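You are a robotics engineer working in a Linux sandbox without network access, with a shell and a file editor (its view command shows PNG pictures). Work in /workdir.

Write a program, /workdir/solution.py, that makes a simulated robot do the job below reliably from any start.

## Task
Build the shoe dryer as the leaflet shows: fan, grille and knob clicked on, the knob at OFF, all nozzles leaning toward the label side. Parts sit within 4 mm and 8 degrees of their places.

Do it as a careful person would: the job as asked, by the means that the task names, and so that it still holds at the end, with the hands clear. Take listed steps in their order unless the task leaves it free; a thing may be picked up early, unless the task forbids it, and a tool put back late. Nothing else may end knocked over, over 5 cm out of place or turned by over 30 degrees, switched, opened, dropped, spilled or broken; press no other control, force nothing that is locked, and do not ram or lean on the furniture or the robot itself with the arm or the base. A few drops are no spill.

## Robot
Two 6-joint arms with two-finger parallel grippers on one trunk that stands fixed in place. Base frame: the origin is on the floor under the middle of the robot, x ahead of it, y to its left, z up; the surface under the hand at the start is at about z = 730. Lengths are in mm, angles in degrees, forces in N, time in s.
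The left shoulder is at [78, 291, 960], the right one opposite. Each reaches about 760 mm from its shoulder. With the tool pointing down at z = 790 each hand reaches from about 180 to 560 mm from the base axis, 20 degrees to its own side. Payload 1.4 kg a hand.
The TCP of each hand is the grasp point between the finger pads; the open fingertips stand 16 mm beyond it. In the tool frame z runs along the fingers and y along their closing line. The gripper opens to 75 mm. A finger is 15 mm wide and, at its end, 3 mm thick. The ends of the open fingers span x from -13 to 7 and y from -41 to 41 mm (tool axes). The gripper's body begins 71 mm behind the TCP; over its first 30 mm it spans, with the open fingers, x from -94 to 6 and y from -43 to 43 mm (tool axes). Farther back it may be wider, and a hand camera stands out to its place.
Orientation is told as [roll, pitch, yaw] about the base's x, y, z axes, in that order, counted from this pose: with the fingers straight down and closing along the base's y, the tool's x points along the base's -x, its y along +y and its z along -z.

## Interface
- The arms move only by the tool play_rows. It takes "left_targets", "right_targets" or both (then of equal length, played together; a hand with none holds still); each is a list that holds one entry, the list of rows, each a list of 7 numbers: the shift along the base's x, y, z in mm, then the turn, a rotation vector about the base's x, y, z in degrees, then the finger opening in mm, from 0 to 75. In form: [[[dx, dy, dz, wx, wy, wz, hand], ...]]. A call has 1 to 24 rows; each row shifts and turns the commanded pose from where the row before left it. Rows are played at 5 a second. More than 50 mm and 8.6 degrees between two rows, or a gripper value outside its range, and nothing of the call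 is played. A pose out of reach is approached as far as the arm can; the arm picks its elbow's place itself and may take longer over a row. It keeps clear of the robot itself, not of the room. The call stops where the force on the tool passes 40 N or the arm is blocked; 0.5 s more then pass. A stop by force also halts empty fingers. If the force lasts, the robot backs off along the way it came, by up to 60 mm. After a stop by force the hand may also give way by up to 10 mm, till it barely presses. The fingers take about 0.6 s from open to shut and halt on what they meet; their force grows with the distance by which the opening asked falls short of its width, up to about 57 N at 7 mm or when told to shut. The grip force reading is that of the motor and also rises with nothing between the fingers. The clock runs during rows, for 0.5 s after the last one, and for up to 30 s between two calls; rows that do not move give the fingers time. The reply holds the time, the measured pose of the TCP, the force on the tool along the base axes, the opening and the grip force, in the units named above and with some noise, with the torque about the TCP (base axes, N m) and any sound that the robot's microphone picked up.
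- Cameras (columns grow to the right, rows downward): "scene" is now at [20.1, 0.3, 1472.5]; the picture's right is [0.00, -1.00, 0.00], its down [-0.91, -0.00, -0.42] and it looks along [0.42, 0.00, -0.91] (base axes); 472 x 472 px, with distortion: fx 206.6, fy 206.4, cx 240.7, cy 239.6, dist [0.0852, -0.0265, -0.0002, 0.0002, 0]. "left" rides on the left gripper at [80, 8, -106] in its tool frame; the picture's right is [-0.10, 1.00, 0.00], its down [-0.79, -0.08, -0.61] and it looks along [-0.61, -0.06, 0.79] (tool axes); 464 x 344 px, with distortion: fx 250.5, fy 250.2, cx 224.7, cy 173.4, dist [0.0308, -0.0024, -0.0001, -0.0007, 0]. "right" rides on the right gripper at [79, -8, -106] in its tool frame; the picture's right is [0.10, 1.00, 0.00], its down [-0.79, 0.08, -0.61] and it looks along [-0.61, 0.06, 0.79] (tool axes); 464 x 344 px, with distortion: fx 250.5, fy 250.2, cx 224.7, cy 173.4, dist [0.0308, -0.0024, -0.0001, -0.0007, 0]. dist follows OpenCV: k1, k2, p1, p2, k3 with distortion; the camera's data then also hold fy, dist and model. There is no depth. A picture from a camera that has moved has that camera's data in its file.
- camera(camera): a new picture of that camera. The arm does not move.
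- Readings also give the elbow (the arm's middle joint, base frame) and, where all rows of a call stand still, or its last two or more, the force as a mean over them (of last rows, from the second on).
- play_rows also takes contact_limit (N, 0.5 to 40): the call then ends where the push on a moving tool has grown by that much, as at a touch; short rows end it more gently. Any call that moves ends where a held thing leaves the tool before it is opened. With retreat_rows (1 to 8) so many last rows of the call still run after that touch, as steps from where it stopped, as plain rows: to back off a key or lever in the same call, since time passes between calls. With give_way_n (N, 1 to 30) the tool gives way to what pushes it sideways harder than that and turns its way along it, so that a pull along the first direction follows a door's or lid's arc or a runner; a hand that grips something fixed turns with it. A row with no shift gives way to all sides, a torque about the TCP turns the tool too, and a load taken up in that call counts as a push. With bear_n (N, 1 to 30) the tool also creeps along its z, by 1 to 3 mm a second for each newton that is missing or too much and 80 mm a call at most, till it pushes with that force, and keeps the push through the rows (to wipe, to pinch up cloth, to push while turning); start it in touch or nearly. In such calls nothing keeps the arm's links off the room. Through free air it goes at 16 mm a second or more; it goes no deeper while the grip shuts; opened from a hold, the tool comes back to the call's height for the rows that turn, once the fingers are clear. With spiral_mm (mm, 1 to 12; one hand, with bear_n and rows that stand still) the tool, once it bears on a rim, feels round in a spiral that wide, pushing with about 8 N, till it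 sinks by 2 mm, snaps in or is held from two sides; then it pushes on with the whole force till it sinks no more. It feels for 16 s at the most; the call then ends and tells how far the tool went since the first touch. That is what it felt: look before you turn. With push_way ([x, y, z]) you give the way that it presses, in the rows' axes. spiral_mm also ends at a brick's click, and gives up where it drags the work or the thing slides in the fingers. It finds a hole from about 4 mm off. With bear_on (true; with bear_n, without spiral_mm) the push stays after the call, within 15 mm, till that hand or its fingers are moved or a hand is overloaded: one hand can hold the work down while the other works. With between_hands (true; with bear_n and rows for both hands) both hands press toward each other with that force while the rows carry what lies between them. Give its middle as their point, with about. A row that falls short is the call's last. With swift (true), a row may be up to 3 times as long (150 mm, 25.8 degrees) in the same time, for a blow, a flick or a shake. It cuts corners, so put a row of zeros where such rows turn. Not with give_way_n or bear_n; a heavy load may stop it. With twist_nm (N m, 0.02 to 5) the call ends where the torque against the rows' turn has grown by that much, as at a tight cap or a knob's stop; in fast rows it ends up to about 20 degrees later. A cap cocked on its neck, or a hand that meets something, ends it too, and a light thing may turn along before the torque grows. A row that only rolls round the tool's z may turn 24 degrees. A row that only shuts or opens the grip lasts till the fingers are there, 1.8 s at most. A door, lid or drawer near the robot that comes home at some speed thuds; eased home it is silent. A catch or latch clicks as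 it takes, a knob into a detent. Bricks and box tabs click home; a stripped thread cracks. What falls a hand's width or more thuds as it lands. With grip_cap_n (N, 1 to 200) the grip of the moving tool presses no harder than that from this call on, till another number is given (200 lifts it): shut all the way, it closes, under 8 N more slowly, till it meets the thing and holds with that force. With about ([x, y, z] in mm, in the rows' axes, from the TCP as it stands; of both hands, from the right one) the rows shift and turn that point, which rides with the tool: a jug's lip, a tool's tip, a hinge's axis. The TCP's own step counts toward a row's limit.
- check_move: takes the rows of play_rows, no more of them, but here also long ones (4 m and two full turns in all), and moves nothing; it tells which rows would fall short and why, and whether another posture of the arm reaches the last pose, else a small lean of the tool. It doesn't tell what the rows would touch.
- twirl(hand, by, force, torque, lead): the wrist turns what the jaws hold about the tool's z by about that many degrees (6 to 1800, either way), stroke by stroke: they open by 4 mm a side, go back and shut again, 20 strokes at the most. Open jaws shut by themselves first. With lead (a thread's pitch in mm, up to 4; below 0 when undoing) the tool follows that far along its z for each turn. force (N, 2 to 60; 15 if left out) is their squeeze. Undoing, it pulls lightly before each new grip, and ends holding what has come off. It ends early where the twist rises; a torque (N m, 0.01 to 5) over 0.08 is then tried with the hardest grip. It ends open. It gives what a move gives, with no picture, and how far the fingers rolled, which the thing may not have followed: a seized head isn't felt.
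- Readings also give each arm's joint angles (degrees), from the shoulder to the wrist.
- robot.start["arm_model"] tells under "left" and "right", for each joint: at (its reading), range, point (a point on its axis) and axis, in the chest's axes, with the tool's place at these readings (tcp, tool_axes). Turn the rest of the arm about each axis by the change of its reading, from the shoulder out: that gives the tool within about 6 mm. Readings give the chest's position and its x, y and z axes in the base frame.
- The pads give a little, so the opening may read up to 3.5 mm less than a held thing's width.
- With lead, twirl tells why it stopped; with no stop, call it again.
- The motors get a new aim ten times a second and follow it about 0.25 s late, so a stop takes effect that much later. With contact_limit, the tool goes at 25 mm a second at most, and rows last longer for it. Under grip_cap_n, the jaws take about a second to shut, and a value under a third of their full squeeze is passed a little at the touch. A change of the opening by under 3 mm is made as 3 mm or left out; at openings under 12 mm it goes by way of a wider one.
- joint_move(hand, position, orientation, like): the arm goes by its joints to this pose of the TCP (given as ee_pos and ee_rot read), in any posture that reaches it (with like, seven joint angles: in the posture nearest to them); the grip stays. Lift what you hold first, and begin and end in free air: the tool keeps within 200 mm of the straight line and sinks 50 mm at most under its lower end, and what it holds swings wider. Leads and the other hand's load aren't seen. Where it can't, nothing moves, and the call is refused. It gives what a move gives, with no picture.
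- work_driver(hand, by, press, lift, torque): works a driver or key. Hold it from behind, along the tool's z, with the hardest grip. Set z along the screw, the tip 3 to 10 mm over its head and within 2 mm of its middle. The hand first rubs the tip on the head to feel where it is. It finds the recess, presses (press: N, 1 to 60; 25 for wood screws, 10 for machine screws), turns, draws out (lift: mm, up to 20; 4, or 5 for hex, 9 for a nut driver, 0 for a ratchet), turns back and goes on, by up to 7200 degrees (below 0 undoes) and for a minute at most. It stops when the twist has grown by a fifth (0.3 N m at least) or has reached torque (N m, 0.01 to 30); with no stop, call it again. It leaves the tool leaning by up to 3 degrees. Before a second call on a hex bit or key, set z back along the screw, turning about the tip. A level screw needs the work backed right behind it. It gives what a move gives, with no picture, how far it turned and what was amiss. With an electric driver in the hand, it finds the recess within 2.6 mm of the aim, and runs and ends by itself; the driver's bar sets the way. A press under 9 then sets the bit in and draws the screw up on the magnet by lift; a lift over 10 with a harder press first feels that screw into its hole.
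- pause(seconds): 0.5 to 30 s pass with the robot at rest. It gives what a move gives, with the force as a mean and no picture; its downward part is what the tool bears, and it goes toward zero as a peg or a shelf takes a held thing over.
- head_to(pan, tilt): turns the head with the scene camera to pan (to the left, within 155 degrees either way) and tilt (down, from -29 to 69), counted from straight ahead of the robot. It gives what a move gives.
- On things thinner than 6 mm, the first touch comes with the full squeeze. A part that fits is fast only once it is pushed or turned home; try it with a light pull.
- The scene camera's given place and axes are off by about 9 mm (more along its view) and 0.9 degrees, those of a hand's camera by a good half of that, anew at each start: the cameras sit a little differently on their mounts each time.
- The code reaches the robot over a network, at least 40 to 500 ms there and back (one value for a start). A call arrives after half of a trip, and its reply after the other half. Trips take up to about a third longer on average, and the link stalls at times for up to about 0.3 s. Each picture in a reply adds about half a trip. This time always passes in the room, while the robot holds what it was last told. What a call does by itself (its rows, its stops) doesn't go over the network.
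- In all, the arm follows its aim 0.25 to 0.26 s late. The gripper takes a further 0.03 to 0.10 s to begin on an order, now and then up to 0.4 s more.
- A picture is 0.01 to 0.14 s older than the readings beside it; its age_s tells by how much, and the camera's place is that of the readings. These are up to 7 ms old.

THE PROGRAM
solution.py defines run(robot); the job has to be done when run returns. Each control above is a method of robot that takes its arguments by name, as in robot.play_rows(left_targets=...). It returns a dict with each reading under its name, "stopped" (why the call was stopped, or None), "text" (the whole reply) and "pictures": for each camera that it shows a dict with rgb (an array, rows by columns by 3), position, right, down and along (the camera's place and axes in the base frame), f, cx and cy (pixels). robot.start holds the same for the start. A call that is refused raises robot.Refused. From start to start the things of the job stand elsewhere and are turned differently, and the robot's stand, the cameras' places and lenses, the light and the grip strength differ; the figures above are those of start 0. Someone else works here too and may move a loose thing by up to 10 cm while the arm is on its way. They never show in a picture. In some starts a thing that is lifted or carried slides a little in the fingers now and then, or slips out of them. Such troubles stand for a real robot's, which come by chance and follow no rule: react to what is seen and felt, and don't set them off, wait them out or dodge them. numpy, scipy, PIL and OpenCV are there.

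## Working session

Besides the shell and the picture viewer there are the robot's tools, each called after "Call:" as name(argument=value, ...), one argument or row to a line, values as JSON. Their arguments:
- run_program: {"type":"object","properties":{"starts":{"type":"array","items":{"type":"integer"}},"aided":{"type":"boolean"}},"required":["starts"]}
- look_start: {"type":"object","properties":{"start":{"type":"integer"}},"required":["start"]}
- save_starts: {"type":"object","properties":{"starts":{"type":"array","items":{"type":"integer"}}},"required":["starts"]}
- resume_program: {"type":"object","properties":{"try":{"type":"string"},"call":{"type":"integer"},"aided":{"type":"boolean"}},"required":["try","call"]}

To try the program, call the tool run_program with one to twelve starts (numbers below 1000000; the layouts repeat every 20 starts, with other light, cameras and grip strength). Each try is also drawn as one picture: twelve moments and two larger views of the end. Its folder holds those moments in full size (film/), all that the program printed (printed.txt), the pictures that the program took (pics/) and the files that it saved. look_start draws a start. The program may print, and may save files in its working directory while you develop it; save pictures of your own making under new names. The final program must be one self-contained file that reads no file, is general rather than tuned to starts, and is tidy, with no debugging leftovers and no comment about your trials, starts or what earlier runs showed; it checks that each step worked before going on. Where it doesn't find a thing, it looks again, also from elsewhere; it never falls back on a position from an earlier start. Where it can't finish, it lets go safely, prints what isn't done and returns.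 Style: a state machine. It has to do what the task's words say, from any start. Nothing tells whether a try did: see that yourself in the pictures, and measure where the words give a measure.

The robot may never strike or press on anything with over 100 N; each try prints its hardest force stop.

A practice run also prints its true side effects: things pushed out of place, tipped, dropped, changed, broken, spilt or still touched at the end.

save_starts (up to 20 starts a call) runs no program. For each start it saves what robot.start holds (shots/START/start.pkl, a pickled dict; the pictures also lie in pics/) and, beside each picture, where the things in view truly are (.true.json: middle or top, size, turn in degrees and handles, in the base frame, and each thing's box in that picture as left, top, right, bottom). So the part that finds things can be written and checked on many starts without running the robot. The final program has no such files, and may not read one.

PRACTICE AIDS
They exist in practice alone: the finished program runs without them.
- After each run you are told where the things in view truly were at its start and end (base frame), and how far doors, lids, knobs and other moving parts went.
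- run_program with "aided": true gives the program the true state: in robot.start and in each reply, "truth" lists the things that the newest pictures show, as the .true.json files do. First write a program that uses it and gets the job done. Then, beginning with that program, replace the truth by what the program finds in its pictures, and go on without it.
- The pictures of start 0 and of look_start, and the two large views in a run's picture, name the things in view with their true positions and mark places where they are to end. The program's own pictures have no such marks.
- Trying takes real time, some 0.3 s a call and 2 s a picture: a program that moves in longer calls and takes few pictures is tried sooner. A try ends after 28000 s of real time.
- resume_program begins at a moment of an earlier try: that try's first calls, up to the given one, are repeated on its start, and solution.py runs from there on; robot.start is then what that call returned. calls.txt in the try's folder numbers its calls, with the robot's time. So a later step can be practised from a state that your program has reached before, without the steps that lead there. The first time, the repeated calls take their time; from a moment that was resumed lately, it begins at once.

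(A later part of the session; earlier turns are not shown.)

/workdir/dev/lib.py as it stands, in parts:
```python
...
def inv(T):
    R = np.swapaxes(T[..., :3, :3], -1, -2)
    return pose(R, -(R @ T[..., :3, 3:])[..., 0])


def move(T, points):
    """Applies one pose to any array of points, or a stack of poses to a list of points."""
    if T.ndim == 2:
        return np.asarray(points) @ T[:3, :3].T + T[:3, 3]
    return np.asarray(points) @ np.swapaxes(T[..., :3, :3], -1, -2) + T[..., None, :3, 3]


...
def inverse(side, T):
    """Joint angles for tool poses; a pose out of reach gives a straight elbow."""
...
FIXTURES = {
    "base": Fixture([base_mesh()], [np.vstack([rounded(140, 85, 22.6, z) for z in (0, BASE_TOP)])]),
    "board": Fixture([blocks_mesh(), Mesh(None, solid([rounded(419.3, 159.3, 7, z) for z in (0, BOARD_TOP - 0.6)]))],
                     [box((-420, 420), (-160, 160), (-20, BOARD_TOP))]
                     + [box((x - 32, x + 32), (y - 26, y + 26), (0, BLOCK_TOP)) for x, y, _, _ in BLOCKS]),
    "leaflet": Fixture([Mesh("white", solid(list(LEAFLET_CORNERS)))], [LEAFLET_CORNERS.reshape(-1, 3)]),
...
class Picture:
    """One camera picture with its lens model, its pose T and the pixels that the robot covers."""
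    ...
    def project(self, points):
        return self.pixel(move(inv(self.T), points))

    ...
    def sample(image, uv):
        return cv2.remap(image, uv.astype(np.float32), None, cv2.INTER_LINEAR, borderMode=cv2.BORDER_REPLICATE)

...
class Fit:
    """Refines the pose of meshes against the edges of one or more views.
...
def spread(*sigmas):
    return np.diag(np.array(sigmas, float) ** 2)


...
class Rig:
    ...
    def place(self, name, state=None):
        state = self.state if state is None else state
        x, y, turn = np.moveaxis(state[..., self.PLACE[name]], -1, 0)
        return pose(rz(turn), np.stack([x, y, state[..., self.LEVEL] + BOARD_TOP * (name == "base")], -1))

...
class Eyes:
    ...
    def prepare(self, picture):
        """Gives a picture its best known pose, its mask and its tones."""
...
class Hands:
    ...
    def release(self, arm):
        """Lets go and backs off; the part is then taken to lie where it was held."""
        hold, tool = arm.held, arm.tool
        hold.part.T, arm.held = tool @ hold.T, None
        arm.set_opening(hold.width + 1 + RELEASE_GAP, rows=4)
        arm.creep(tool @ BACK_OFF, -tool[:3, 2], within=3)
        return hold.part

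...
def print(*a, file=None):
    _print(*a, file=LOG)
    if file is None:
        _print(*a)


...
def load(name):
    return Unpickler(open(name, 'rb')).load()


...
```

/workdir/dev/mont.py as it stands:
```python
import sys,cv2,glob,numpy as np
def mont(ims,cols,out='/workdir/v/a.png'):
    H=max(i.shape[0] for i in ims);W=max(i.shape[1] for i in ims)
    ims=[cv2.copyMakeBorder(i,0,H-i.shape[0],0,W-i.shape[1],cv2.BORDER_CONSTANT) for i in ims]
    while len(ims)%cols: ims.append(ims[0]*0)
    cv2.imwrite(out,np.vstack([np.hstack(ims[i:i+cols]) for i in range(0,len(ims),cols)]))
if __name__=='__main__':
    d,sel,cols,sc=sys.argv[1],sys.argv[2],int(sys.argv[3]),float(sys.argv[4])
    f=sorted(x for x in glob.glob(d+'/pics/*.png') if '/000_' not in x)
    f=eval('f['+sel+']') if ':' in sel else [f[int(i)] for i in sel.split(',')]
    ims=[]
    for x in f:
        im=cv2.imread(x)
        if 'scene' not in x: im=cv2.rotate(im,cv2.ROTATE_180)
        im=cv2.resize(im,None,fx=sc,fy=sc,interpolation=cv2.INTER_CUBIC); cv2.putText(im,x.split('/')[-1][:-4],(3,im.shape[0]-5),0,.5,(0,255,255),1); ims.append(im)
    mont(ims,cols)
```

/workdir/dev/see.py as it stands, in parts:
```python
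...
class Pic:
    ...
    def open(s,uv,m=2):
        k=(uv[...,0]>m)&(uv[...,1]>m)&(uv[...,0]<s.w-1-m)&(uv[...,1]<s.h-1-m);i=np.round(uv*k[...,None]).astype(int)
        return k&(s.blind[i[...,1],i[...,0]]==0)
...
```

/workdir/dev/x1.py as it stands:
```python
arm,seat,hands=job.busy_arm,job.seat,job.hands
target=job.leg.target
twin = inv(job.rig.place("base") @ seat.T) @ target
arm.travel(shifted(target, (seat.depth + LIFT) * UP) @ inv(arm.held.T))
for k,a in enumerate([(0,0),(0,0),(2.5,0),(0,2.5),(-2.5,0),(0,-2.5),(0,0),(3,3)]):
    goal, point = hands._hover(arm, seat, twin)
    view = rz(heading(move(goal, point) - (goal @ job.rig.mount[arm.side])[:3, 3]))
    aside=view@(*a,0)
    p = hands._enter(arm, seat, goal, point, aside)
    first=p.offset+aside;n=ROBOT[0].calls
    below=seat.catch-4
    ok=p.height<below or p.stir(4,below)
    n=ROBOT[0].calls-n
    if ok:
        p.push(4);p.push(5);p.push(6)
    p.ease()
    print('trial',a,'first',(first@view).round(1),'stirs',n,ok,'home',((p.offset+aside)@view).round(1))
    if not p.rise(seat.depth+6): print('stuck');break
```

```bash
cd /workdir
cat > dev/t44.py <<'E'
from t36 import *
from mont import mont
import lib,json,glob
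job=lib.load('/workdir/runs/034_start11/state516.pkl');rig=job.rig
fs=sorted(glob.glob('/workdir/runs/034_start11/pics/*right.png'),key=lambda f:int(f.split('/')[-1].split('_')[0]))
print([f[-14:-10] for f in fs])
ims=[]
for i in eval(sys.argv[1]):
    f=fs[i];d=json.load(open(f[:-4]+'.json'));d['rgb']=cv2.imread(f)[...,::-1];p=Picture('right',d);p.postures={};p.opening=30;p.joints=inverse('right',p.told@inv(rig.told_mount['right']));job.eyes.prepare(p)
    B=rig.place('base');fit=Fit([(p,inv(p.T),[],.01)],FIXTURES['base'].meshes,B,spread(3,3,3,1,1,1));print(fit.quality)
    for z in (60,76.9):
        g=np.arange(-45,45,.2);x,y=np.meshgrid(g,-g);P=move(fit.T,np.dstack([x+44,y-42,0*x+z]));im=p.sample(p.raw[...,::-1].copy(),p.project(P))
        cv2.line(im,(225,0),(225,449),(0,0,255));cv2.line(im,(0,225),(449,225),(0,0,255));ims.append(im)
mont(ims,4)
E
cd dev; python3 t44.py "[20,29]"
```

```text
['/181', '/197', '/205', '/208', '/213', '/246', '/253', '/261', '/269', '/272', '/276', '/289', '/306', '/328', '/335', '/342', '/349', '/353', '/358', '/388', '/395', '/405', '/411', '/414', '/420', '/432', '/448', '/464', '/480', '/498', '/513', '/534', '/536', '/542', '/568', '/684', '/690', '/697', '/700', '/709', '/712', '/716', '/747', '1066', '1073', '1080', '1083', '1090', '1110', '1161', '1224', '1240', '1249', '1257', '1260', '1280', '1293', '1296', '1348', '1358', '1365', '1368', '1373', '1399', '1406', '1417', '1424', '1427', '1445']
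0.8021978021978022
0.8046138843250695
```

View /workdir/v/a.png

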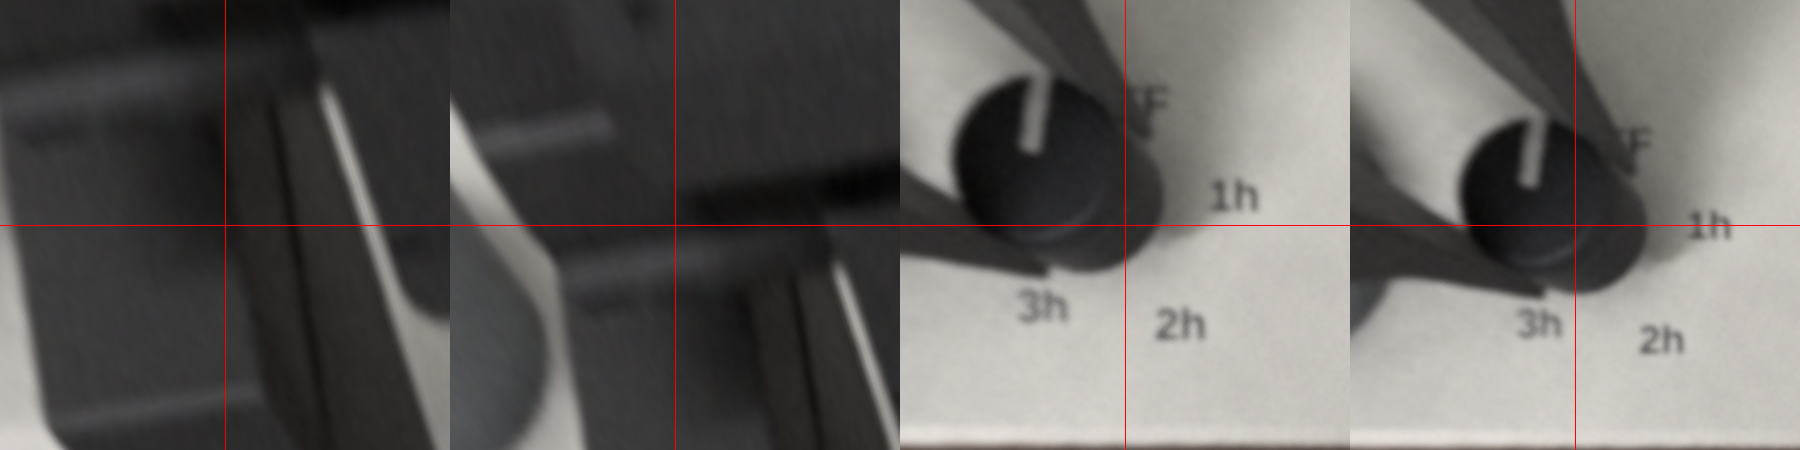

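```bash
cd /workdir && wc -l src/*.py
```

```text
   178 src/a_geometry.py
   132 src/b_mesh.py
   124 src/c_fixtures.py
   254 src/d_vision.py
   221 src/e_rig.py
   194 src/f_parts.py
   128 src/g_world.py
   233 src/h_arm.py
   233 src/i_eyes.py
   158 src/i_find.py
   143 src/j_plan.py
   209 src/k_hands.py
   212 src/l_job.py
   135 src/z_dev.py
  2554 total
```

```bash
cd /workdir && cat src/k_hands.py
```

```text
# ---------------------------------------------------------------- handling parts

# Where to aim in successive tries, in mm along the camera's view and across it.
SEARCH_PATTERN = [(0, 0), (2, 0), (-2, 0), (0, 2), (0, -2), (3.6, 0), (-3.6, 0)]
# For the grille: the heading of its low side from the camera's view, and how far it is set off that way.
HOOKS = [(0, 1.8), (180, 1.8), (90, 1.8), (270, 1.8), (0, 2.8), (180, 2.8), (45, 1.0), (225, 1.0)]
HOOK_TILT = 6.5


class Hands:
    """Picks parts up, puts them down and fits them."""

    def __init__(self, world, arms, eyes):
        self.world, self.rig, self.arms, self.eyes = world, world.rig, arms, eyes

    def _sight(self, arm, part, *doubt):
        picture = self.eyes.shoot(arm.side)
        self.eyes.learn(picture)
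        if not self.eyes.refit(picture, part, *doubt):
            part.lose()
            raise Setback(f"the {part.kind.name} is not where it was")
        return picture

    def pick(self, part, leg):
        arm = self.arms[leg.side]
        part.T = leg.source
        arm.set_opening(leg.width + PICK_GAP, grip_cap_n=part.kind.squeeze)
        arm.travel(part.T @ leg.grip @ BACK_OFF)
        self.eyes.miss_parts(self._sight(arm, part, 3, 3, 1.2, 1.5, 1.5, 4))
        if part.T is None or any(other.T is None and other.last_seen is not None for other in self.world.parts):
            raise Setback("something has been moved")
        grip = part.kind.spun_like(part.T, leg.source, True) @ leg.grip
        try:
            arm.creep(grip @ pose(p=(0, 0, -34)), grip[:3, 2], within=1.5)
            arm.creep(grip, grip[:3, 2], stride=8, touch=4)
            self._sight(arm, part, 1.5, 1.5, 0.8, 1, 1, 1.5)
            arm.set_opening(0, rows=6)
            print('    width', arm.width, round(leg.width, 1), step_between(arm.tool, grip).round(1), file=LOG)  # DEV
            if abs(arm.width + 1 - leg.width) > 4:
                part.lose()
                raise Setback(f"the fingers did not close on the {part.kind.name}")
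        except Setback:
            arm.set_opening(leg.width + PICK_GAP, rows=4)
            arm.creep(arm.tool @ BACK_OFF, -grip[:3, 2], stride=10, within=3)
            raise
        T = inv(arm.tool) @ part.T
        middle = move(inv(arm.tool) @ part.kind.spun_like(part.T, leg.source, True) @ leg.grip, (0, 0, 9))
        arm.held = Hold(arm.side, part, shifted(T, -middle * [0, 1, 0]), arm.width)
        part.T = part.fitted = None
        arm.creep(shifted(arm.tool, LIFT * UP), UP, stride=7, within=3)
        self.check_hold(arm, 1.5, 0.4, 1.5, 2.5, 3, 2.5)

    def check_hold(self, arm, *doubt):
        """Makes sure by feel and sight that the part is still in the hand; returns the picture."""
        hold = arm.held
        if arm.width < 0.5 * hold.width:
            self._lose(arm)
            raise Setback(f"the {hold.part.kind.name} has slipped out")
        picture = self.eyes.see_hold(arm, *doubt)
        if picture is None:
            self.abandon(arm)
            raise Setback(f"the {hold.part.kind.name} cannot be made out in the fingers")
        return picture

    def _lose(self, arm):
        hold, arm.held = arm.held, None
        hold.part.last_seen = move(arm.tool @ hold.T, hold.part.kind.centre)
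        hold.part.last_seen[2] = self.world.ground(hold.part.last_seen[None])[0] + 10
        arm.set_opening(hold.width + 1 + RELEASE_GAP, rows=4)

    def abandon(self, arm):
        """Lowers a part that is badly held onto a free spot of the board till it touches, and lets go."""
        hold, world = arm.held, self.world
        centre, tilted = move(hold.T, hold.part.kind.centre), pose(arm.tool[:3, :3])
        spots = free_spots(world, world.solids(), 20) + (hold.part.kind.radius + LIFT) * UP
        tools = (pose(p=spots)[:, None] @ SPINS @ tilted @ pose(p=-centre)).reshape(-1, 4, 4)
        room = np.minimum(*(self.rig.reach(arm.side, shifted(tools, -drop * UP))[1] for drop in (0, hold.part.kind.radius + LIFT)))
        tools = tools[room > 3]
        gaps = world.clearance(arm.side, shifted(tools, -LIFT * UP), arm.width, world.solids(["board"]), hold.spheres())
        for tool in tools[np.argsort(-gaps)][:8]:
            with contextlib.suppress(NoWay):
                arm.travel(tool)
                break
        arm.creep(shifted(arm.tool, -220 * UP), touch=220, within=3)
        self._lose(arm)
        arm.creep(shifted(arm.tool @ BACK_OFF, LIFT * UP), UP, within=3)

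    def _within_reach(self, arm, goal):
        """Refuses a tool pose that the arm cannot take freely with its present grip."""
        gap = self.world.clearance(arm.side, goal[None], arm.width + RELEASE_GAP, self.world.solids())[0]
        if self.rig.reach(arm.side, goal)[1] < 0.5 or gap < -2.5:
            raise Setback("the part has shifted too far in the fingers")

    def release(self, arm):
        """Lets go and backs off; the part is then taken to lie where it was held."""
        hold, tool = arm.held, arm.tool
        hold.part.T, arm.held = tool @ hold.T, None
        arm.set_opening(hold.width + 1 + RELEASE_GAP, rows=4)
        arm.creep(tool @ BACK_OFF, -tool[:3, 2], within=3)
        return hold.part

    def put_down(self, arm, target):
        hold = arm.held
        arm.travel(shifted(target, LIFT * UP) @ inv(hold.T))
        self.eyes.learn(self.check_hold(arm, 0.8, 0.3, 0.8, 1, 2, 1), more=[self._held_screen(arm)])
        goal, point = hold.part.kind.spun_like(target, arm.tool @ hold.T) @ inv(hold.T), move(hold.T, hold.part.kind.centre)
        self._within_reach(arm, goal)
        arm.creep(shifted(goal, 9 * UP), point=point, within=1.5)
        plunge = Plunge(arm, goal, point)
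        plunge.sink(5)
        plunge.push(1.5)
        self._sight(arm, self.release(arm), 3, 3, 1.5, 4, 4, 4)

    def _held_screen(self, arm):
        return arm.held.part.kind.meshes[0], inv(self.rig.mount[arm.side]) @ arm.held.T

    def _line_up(self, arm, seat, twin):
        """Sees the held part and its seat in one picture; returns the tool's pose at which the part is home."""
        picture, hold = self.check_hold(arm, 0.7, 0.3, 0.7, 1, 2, 1), arm.held
        screen = self._held_screen(arm)
        if self.eyes.learn(picture, ["base"], [screen])["base"] is False:
            self.rig.loosen("base", 6)
            if self.eyes.learn(picture, ["base"], [screen])["base"] is False:
                raise Setback("the base is not where it was")
        print('    base', getattr(picture, 'notes', None), file=LOG)  # DEV
        home, items = self.rig.place("base") @ seat.T @ twin, []
        if seat.kind.colour == "orange":
            tube = seat.under.part
            views = [(picture, inv(picture.T), [screen, *self.eyes.screens(picture, [tube])], 0.01)]
            fit = Fit(views, tube.kind.meshes, tube.T, spread_in_room(tube.T, tube.kind.centre, 1.2, 1.2, 0.6, 1, 1, 1))
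            mouth = move(home, SPIGOT * UP)
            print('    tube', fit.count, round(fit.quality, 2), (move(fit.T @ inv(tube.T), mouth) - mouth).round(1), file=LOG)  # DEV
            items = [(tube.kind.meshes, inv(picture.T) @ fit.T)]  # DEV
            if fit.quality > 0.4:
                home = shifted(home, move(fit.T @ inv(tube.T), mouth) - mouth)
        show(picture, [(seat.kind.meshes, screen[1]), (FIXTURES["base"].meshes, inv(picture.T) @ self.rig.place("base")), *items], 'hover')  # DEV
        goal = seat.kind.spun_like(home, arm.tool @ hold.T) @ inv(hold.T)
        self._within_reach(arm, goal)
        return goal

    def _hover(self, arm, seat, twin):
        """Brings the held part to just over its seat."""
        for _ in range(4):
            goal, point = self._line_up(arm, seat, twin), arm.held.T[:3, 3]
            hover = shifted(goal, (seat.depth + 8) * UP)
            if norm(move(hover, point) - move(arm.tool, point)) < 5 and norm(step_between(hover, arm.tool)[3:]) < 3:
                break
            arm.creep(shifted(hover, max(move(arm.tool, point)[2] - move(hover, point)[2] - 4, 0) * UP), point=point, within=2)
            arm.creep(hover, point=point, stride=8)
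        return goal, point

    def _enter(self, arm, seat, goal, point, aside):
        """Lowers the part straight into its seat."""
        goal = shifted(goal, aside)
        arm.creep(shifted(goal, (seat.catch + 7) * UP), point=point)
        plunge = Plunge(arm, goal, point)
        plunge.sink(seat.catch + 3)
        plunge.push(3)
        plunge.push(5)
        return plunge

    def _hook(self, arm, seat, goal, point, way, offset):
        """Tilts a cap, hooks its low side over the rim, draws it against the rim and levels it."""
        middle = move(goal, point)
        tilted = pose(rotm(np.cross(UP, way) * HOOK_TILT), middle + offset * way) @ pose(p=-middle) @ goal
        arm.creep(shifted(tilted, (seat.depth + 5) * UP), point=point)
        plunge = Plunge(arm, tilted, point)
        plunge.sink(seat.catch + 4)
        plunge.goal = shifted(tilted, -offset * way)
        plunge.push(2, -3 * way)
        plunge.push(3, -4 * way)
        plunge.goal = shifted(goal, plunge.offset * [1, 1, 0] - plunge.trim)
        plunge.push(3, -2.5 * way)
        plunge.push(5)
        return plunge

    @staticmethod
    def _press_home(seat, plunge):
        """Pushes on a part that has found its way in; tells whether it is home."""
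        height = plunge.height
        if height > seat.catch - (3.2 if seat.catch > 6 else 1.2) and not plunge.clicked:
            return False
        for load in {FILTER: (), FAN: range(9, 34, 4), KNOB: range(9, 34, 4), GRILLE: range(9, 34, 4)}.get(seat.kind, (8, 11, 14, 18)):
            if plunge.clicked or plunge.push(load) or plunge.arm.force[2] > 33:
                break
            height = plunge.height + 0.14 * (load - 5)
            if not seat.clicks and height < 1.5 and load > 10:
                break
        return plunge.clicked if seat.clicks else height < 3

    def insert(self, arm, seat, target):
        """Fits the held part into its seat and lets go of it."""
        twin = inv(self.rig.place("base") @ seat.T) @ target
        arm.travel(shifted(target, (seat.depth + LIFT) * UP) @ inv(arm.held.T))
        for first, second in HOOKS if seat.kind is GRILLE else SEARCH_PATTERN:
            goal, point = self._hover(arm, seat, twin)
            view = rz(heading(move(goal, point) - (goal @ self.rig.mount[arm.side])[:3, 3]))
            if seat.kind is GRILLE:
                plunge = self._hook(arm, seat, goal, point, view @ rz(first)[:, 0], second)
            else:
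                plunge = self._enter(arm, seat, goal, point, view @ (first, second, 0))
            home = self._press_home(seat, plunge)
            print('   try', (first, second), home, plunge.offset.round(1), plunge.load)  # DEV
            plunge.ease()
            self.rig.loosen("base", 0.7)
            if home or not plunge.rise(seat.depth + 6):
                return self.release(arm)
        arm.creep(shifted(arm.tool, 15 * UP), UP, within=3)
        raise Setback(f"the {seat.kind.name} does not go in")
```

```bash
cd /workdir && cat src/h_arm.py
```

```text
# ---------------------------------------------------------------- moving an arm


class Setback(Exception):
    """A step did not work; the state machine decides what to do next."""


class NoWay(Setback):
    """No free path was found, and nothing has moved."""


PARKED = np.array([42.0, -4.0, 96.0, 70.0, 0.0, 0.0])


class Arm:
    """Moves one arm to true poses, through the calibration and round the obstacles."""

    def __init__(self, robot, world, side, rng):
        self.robot, self.world, self.rig, self.side, self.rng = robot, world, world.rig, side, rng
        self.reply, self.opening = robot.start, FULL_OPENING
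        self.held = None

    @property
    def joints(self):
        return inverse(self.side, read_pose(self.reply, self.side))

    @property
    def tool(self):
        return self.rig.tool(self.side, self.joints)

    @property
    def width(self):
        return self.reply[self.side + "_grip_width"]

    @property
    def force(self):
        return np.array(self.reply[self.side + "_ft_force"])

    def play(self, steps, **options):
        """Plays steps of shift and turn at the present opening; tells why they were cut short, if so."""
        rows = [[*map(float, step), float(self.opening)] for step in steps]
        for first in range(0, len(rows), 24):
            self.reply = self.robot.play_rows(**{self.side + "_targets": [rows[first:first + 24]]}, **options)
            if self.reply["stopped"]:
                print('  stopped', self.side, self.reply["time_s"], self.reply["stopped"][:70])  # DEV
                return self.reply["stopped"]
        return None

    def follow(self, tools, pace, rest=1, **options):
        """Goes through true tool poses in rows of at most pace mm, then rests for some rows."""
        poses = np.concatenate([read_pose(self.reply, self.side)[None], forward(self.side, self.rig.aim(self.side, tools))])
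        steps = step_between(poses[:-1], poses[1:])
        marks = np.r_[0, np.cumsum(np.maximum(norm(steps[:, :3]) / pace, norm(steps[:, 3:]) / min(7.5, pace / 3)))]
        at = np.linspace(0, marks[-1], int(marks[-1]) + 2)
        i = np.clip(np.searchsorted(marks, at) - 1, 0, len(steps) - 1)
        poses = stepped(poses[i], steps[i] * ((at - marks[i]) / (np.diff(marks)[i] + 1e-9))[:, None])
        return self.play([*step_between(poses[:-1], poses[1:]), *np.zeros((rest, 6))], **options)

    def glide(self, goal, pace=15, **options):
        """Moves the tool in a straight line."""
        start = self.tool
        step = step_between(start, goal)
        shares = np.linspace(0, 1, int(norm(step) / 15) + 2)[1:, None]
        return self.follow(stepped(start, shares * step), pace, **options)

    def creep(self, goal, way=-UP, point=(0, 0, 0), stride=6.0, within=0.8, touch=0.0):
        """Brings a point of the tool to its goal along a way, in short calls that also steer it onto that line.

        Friction makes each reversal of a joint uncertain, so it never backs up and leaves small turns alone.
        A touch ends it; that is a setback unless it comes within the given distance of the goal.
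        """
        spare, wound, bearing = 3, 0.0, -np.inf
        for _ in range(40):
            tool = self.tool
            error = move(goal, point) - move(tool, point)
            ahead, askew = max(error @ way, 0), norm(step_between(tool, goal)[3:]) > 0.8
            across = error - (error @ way) * way
            if ahead < 0.8:
                spare -= 1
                if spare < 0 or (norm(across) < within and not askew):
                    return
            R, advance = (goal if askew else tool)[:3, :3], min(ahead, stride)
            stopped = self.follow(pose(R, move(tool, point) + across + advance * way - R @ point)[None], 10)
            gained = (move(self.tool, point) - move(tool, point)) @ way
            wound += advance - gained
            if gained > 0.75 * advance > 1:
                wound, bearing = 0.0, self.force @ way
            print('      creep', round(float(ahead), 1), across.round(1), step_between(tool, goal)[3:].round(1), round(float(wound), 1), self.force, file=LOG)  # DEV
            if stopped or wound > 14 or (wound > 2.5 and bearing - self.force @ way > 3.5):
                if not stopped:
                    self.follow(shifted(self.tool, -wound * way)[None], 10)
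                if stopped or ahead - gained > touch:
                    raise Setback("the hand met something")
                return

    def travel(self, goal, skip=()):
        """Goes to a tool pose along a planned path, the last stretch slowly and from a new reading."""
        load = None if self.held is None else self.held.spheres()
        width = self.opening if self.held is None else self.width
        end = self.rig.aim(self.side, goal)
        path = plan_path(self.world, self.side, self.joints, end, width, self.world.solids(skip), load, self.rng)
        if path is None:
            raise NoWay("no free path")
        tools = self.rig.tool(self.side, path[1:])
        for stretch, pace in ((tools[:-4], 42 if self.held is None else 30), (tools[-4:], 18)):
            stopped = len(stretch) and self.follow(stretch, pace)
            if stopped:
                raise Setback("a move was stopped: " + str(stopped))

    def park(self):
        goal = PARKED * [SIDE[self.side], 1, 1, 1, 1, 1]
        if abs(self.joints - goal).max() > 8:
            self.travel(self.rig.tool(self.side, goal))

    def set_opening(self, opening, rows=2, **options):
        self.opening = float(np.clip(opening, 0, FULL_OPENING))
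        self.play(np.zeros((rows, 6)), **options)

    def viewpoints(self, target, distances, dips, count=2500):
        """Random reachable tool poses whose camera shows the target clear of the fingers."""
        uniform = functools.partial(self.rng.uniform, size=count)
        way = rz(uniform(-180, 180)) @ ry(uniform(*dips))
        facing = way @ rx(uniform(-75, 75)) @ np.array([[0, 0, 1], [1, 0, 0], [0, 1, 0.0]]) @ rx(uniform(-19, -11))
        cameras = pose(facing, target - way[..., 0] * uniform(*distances)[:, None])
        tools = cameras @ inv(self.rig.mount[self.side])
        postures, room = self.rig.reach(self.side, tools)
        good = room > 6
        return tools[good], postures[good], cameras[good]

    def go_view(self, target, distances, cost, dips=(35, 88), skip=()):
        """Travels to the free viewpoint that costs least; tells whether there was one."""
        tools, postures, cameras = self.viewpoints(target, distances, dips)
        solids, sights = self.world.solids(), self.world.solids(skip)
        order = np.argsort(cost(postures, cameras))[:400]
        for chunk in np.split(order, np.arange(16, len(order), 16)) if len(order) else ():
            free = self.world.clearance(self.side, tools[chunk], FULL_OPENING, solids) > 25
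            for i in chunk[free & self.world.in_sight(cameras[chunk, :3, 3], target, sights)][:2]:
                with contextlib.suppress(NoWay):
                    self.travel(tools[i])
                    return True
        return False


class Plunge:
    """Lowers a point of the tool along the upright line through its goal, and pushes there.

    It keeps track of the command, so that the push can be taken back without a jump. The joints are
    soft, the wrist most of all, so each is wound up by just the torque that a straight push needs.
    """

    STIFFNESS = np.radians([80.0, 80.0, 80.0, 10.0, 10.0, 10.0])

    def __init__(self, arm, goal, point):
        self.arm, self.goal, self.point = arm, goal, point
        self.command, self.trim = read_pose(arm.reply, arm.side), np.zeros(3)
        self.load, self.clicked = 0.0, False

    @property
    def offset(self):
        return move(self.arm.tool, self.point) - move(self.goal, self.point)

    @property
    def height(self):
        return self.offset[2]

    def _wound(self, offset, force):
        """The command that puts the point at an offset from its goal and pushes there with a force in N."""
        arm = self.arm
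        q = arm.rig.aim(arm.side, shifted(self.goal, self.trim + offset))
        places = move(forward(arm.side, q + np.vstack([np.zeros(6), np.eye(6)])), [self.point])[:, 0]
        return forward(arm.side, q + (places[1:] - places[0]) @ force / np.radians(1000) / self.STIFFNESS)

    def _play(self, commands):
        arm, step = self.arm, step_between(self.command, commands[0])
        lead_in = stepped(self.command, np.linspace(0, 1, 3 + int(norm(step / [8, 8, 8, 2, 2, 2])))[:, None] * step)
        poses = np.array([*lead_in, *commands[1:]])
        stopped = arm.play([*step_between(poses[:-1], poses[1:]), np.zeros(6)])
        self.command = read_pose(arm.reply, arm.side) if stopped else poses[-1]
        self.clicked |= any(sound in str(arm.reply.get("heard")) for sound in ("snap", "click"))
        return stopped

    def order(self, height, force=(0, 0, 0)):
        """Commands a height over the goal, and a further force in N; tells why it was cut short, if so."""
        stopped = self._play([self._wound(height * UP, force)])
        self.load = 0.0 if stopped else -force[2]
        print('      order', round(float(height), 1), np.round(force, 1), self.offset.round(1), self.arm.force, self.arm.reply.get("heard") or '', file=LOG)  # DEV
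        return stopped

    def stir(self, down, below, reach=6.0):
        """Circles in touch, pushing sideways ever harder, till it sinks below a height or has swept its reach."""
        rim, places, self.load = self.height, [], down
        for sector in range(45):
            ways = rz(120 * sector + np.arange(30, 121, 30))[..., 0]
            stopped = self._play([self._wound(rim * UP + sector / 10 * way, (1 + sector / 14) * way - down * UP) for way in ways])
            places.append(self.offset[:2])
            print('      stir', sector, self.offset.round(1), self.arm.force, file=LOG)  # DEV
            if stopped or self.height < below or norm(places[-3:] - np.mean(places[-3:], 0)).min() > reach:
                break
        self.trim[:2] += np.mean(places[-3:], 0) if self.height >= below else self.offset[:2] - ways[-1, :2] * 1.5
        return self.height < below

    def sink(self, steer_above):
        """Goes down till it meets something, steering onto the line as long as it is above a height."""
        ordered, slow = self.height, 0
        while self.height > -6 and ordered > self.height - 9:
            before, bearing = self.height, self.arm.force[2]
            if before > steer_above:
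                self.trim -= 0.7 * self.offset * [1, 1, 0]
            ordered -= 3
            stopped = self.order(ordered)
            slow = slow + 1 if before - self.height < 1.5 and before < steer_above else 0
            if stopped or slow > 1 or (slow and self.arm.force[2] > bearing + 2):
                return

    def push(self, down, sideways=(0, 0, 0)):
        return self.order(self.height, sideways - down * UP)

    def ease(self):
        """Takes the push back in steps, so that the arm does not spring up."""
        height = self.height
        for load in np.linspace(self.load, 1, int(self.load / 8) + 2)[1:]:
            height = min(self.height, height + 1.5)
            self.order(height, -load * UP)

    def rise(self, height):
        """Draws straight back up to a height; tells whether the part came along under a light pull."""
        ordered = self.height
        while self.height < height:
            ordered += 4
            if ordered > self.height + 15 or self.order(ordered):
                self.push(1)
                return False
        return True
```

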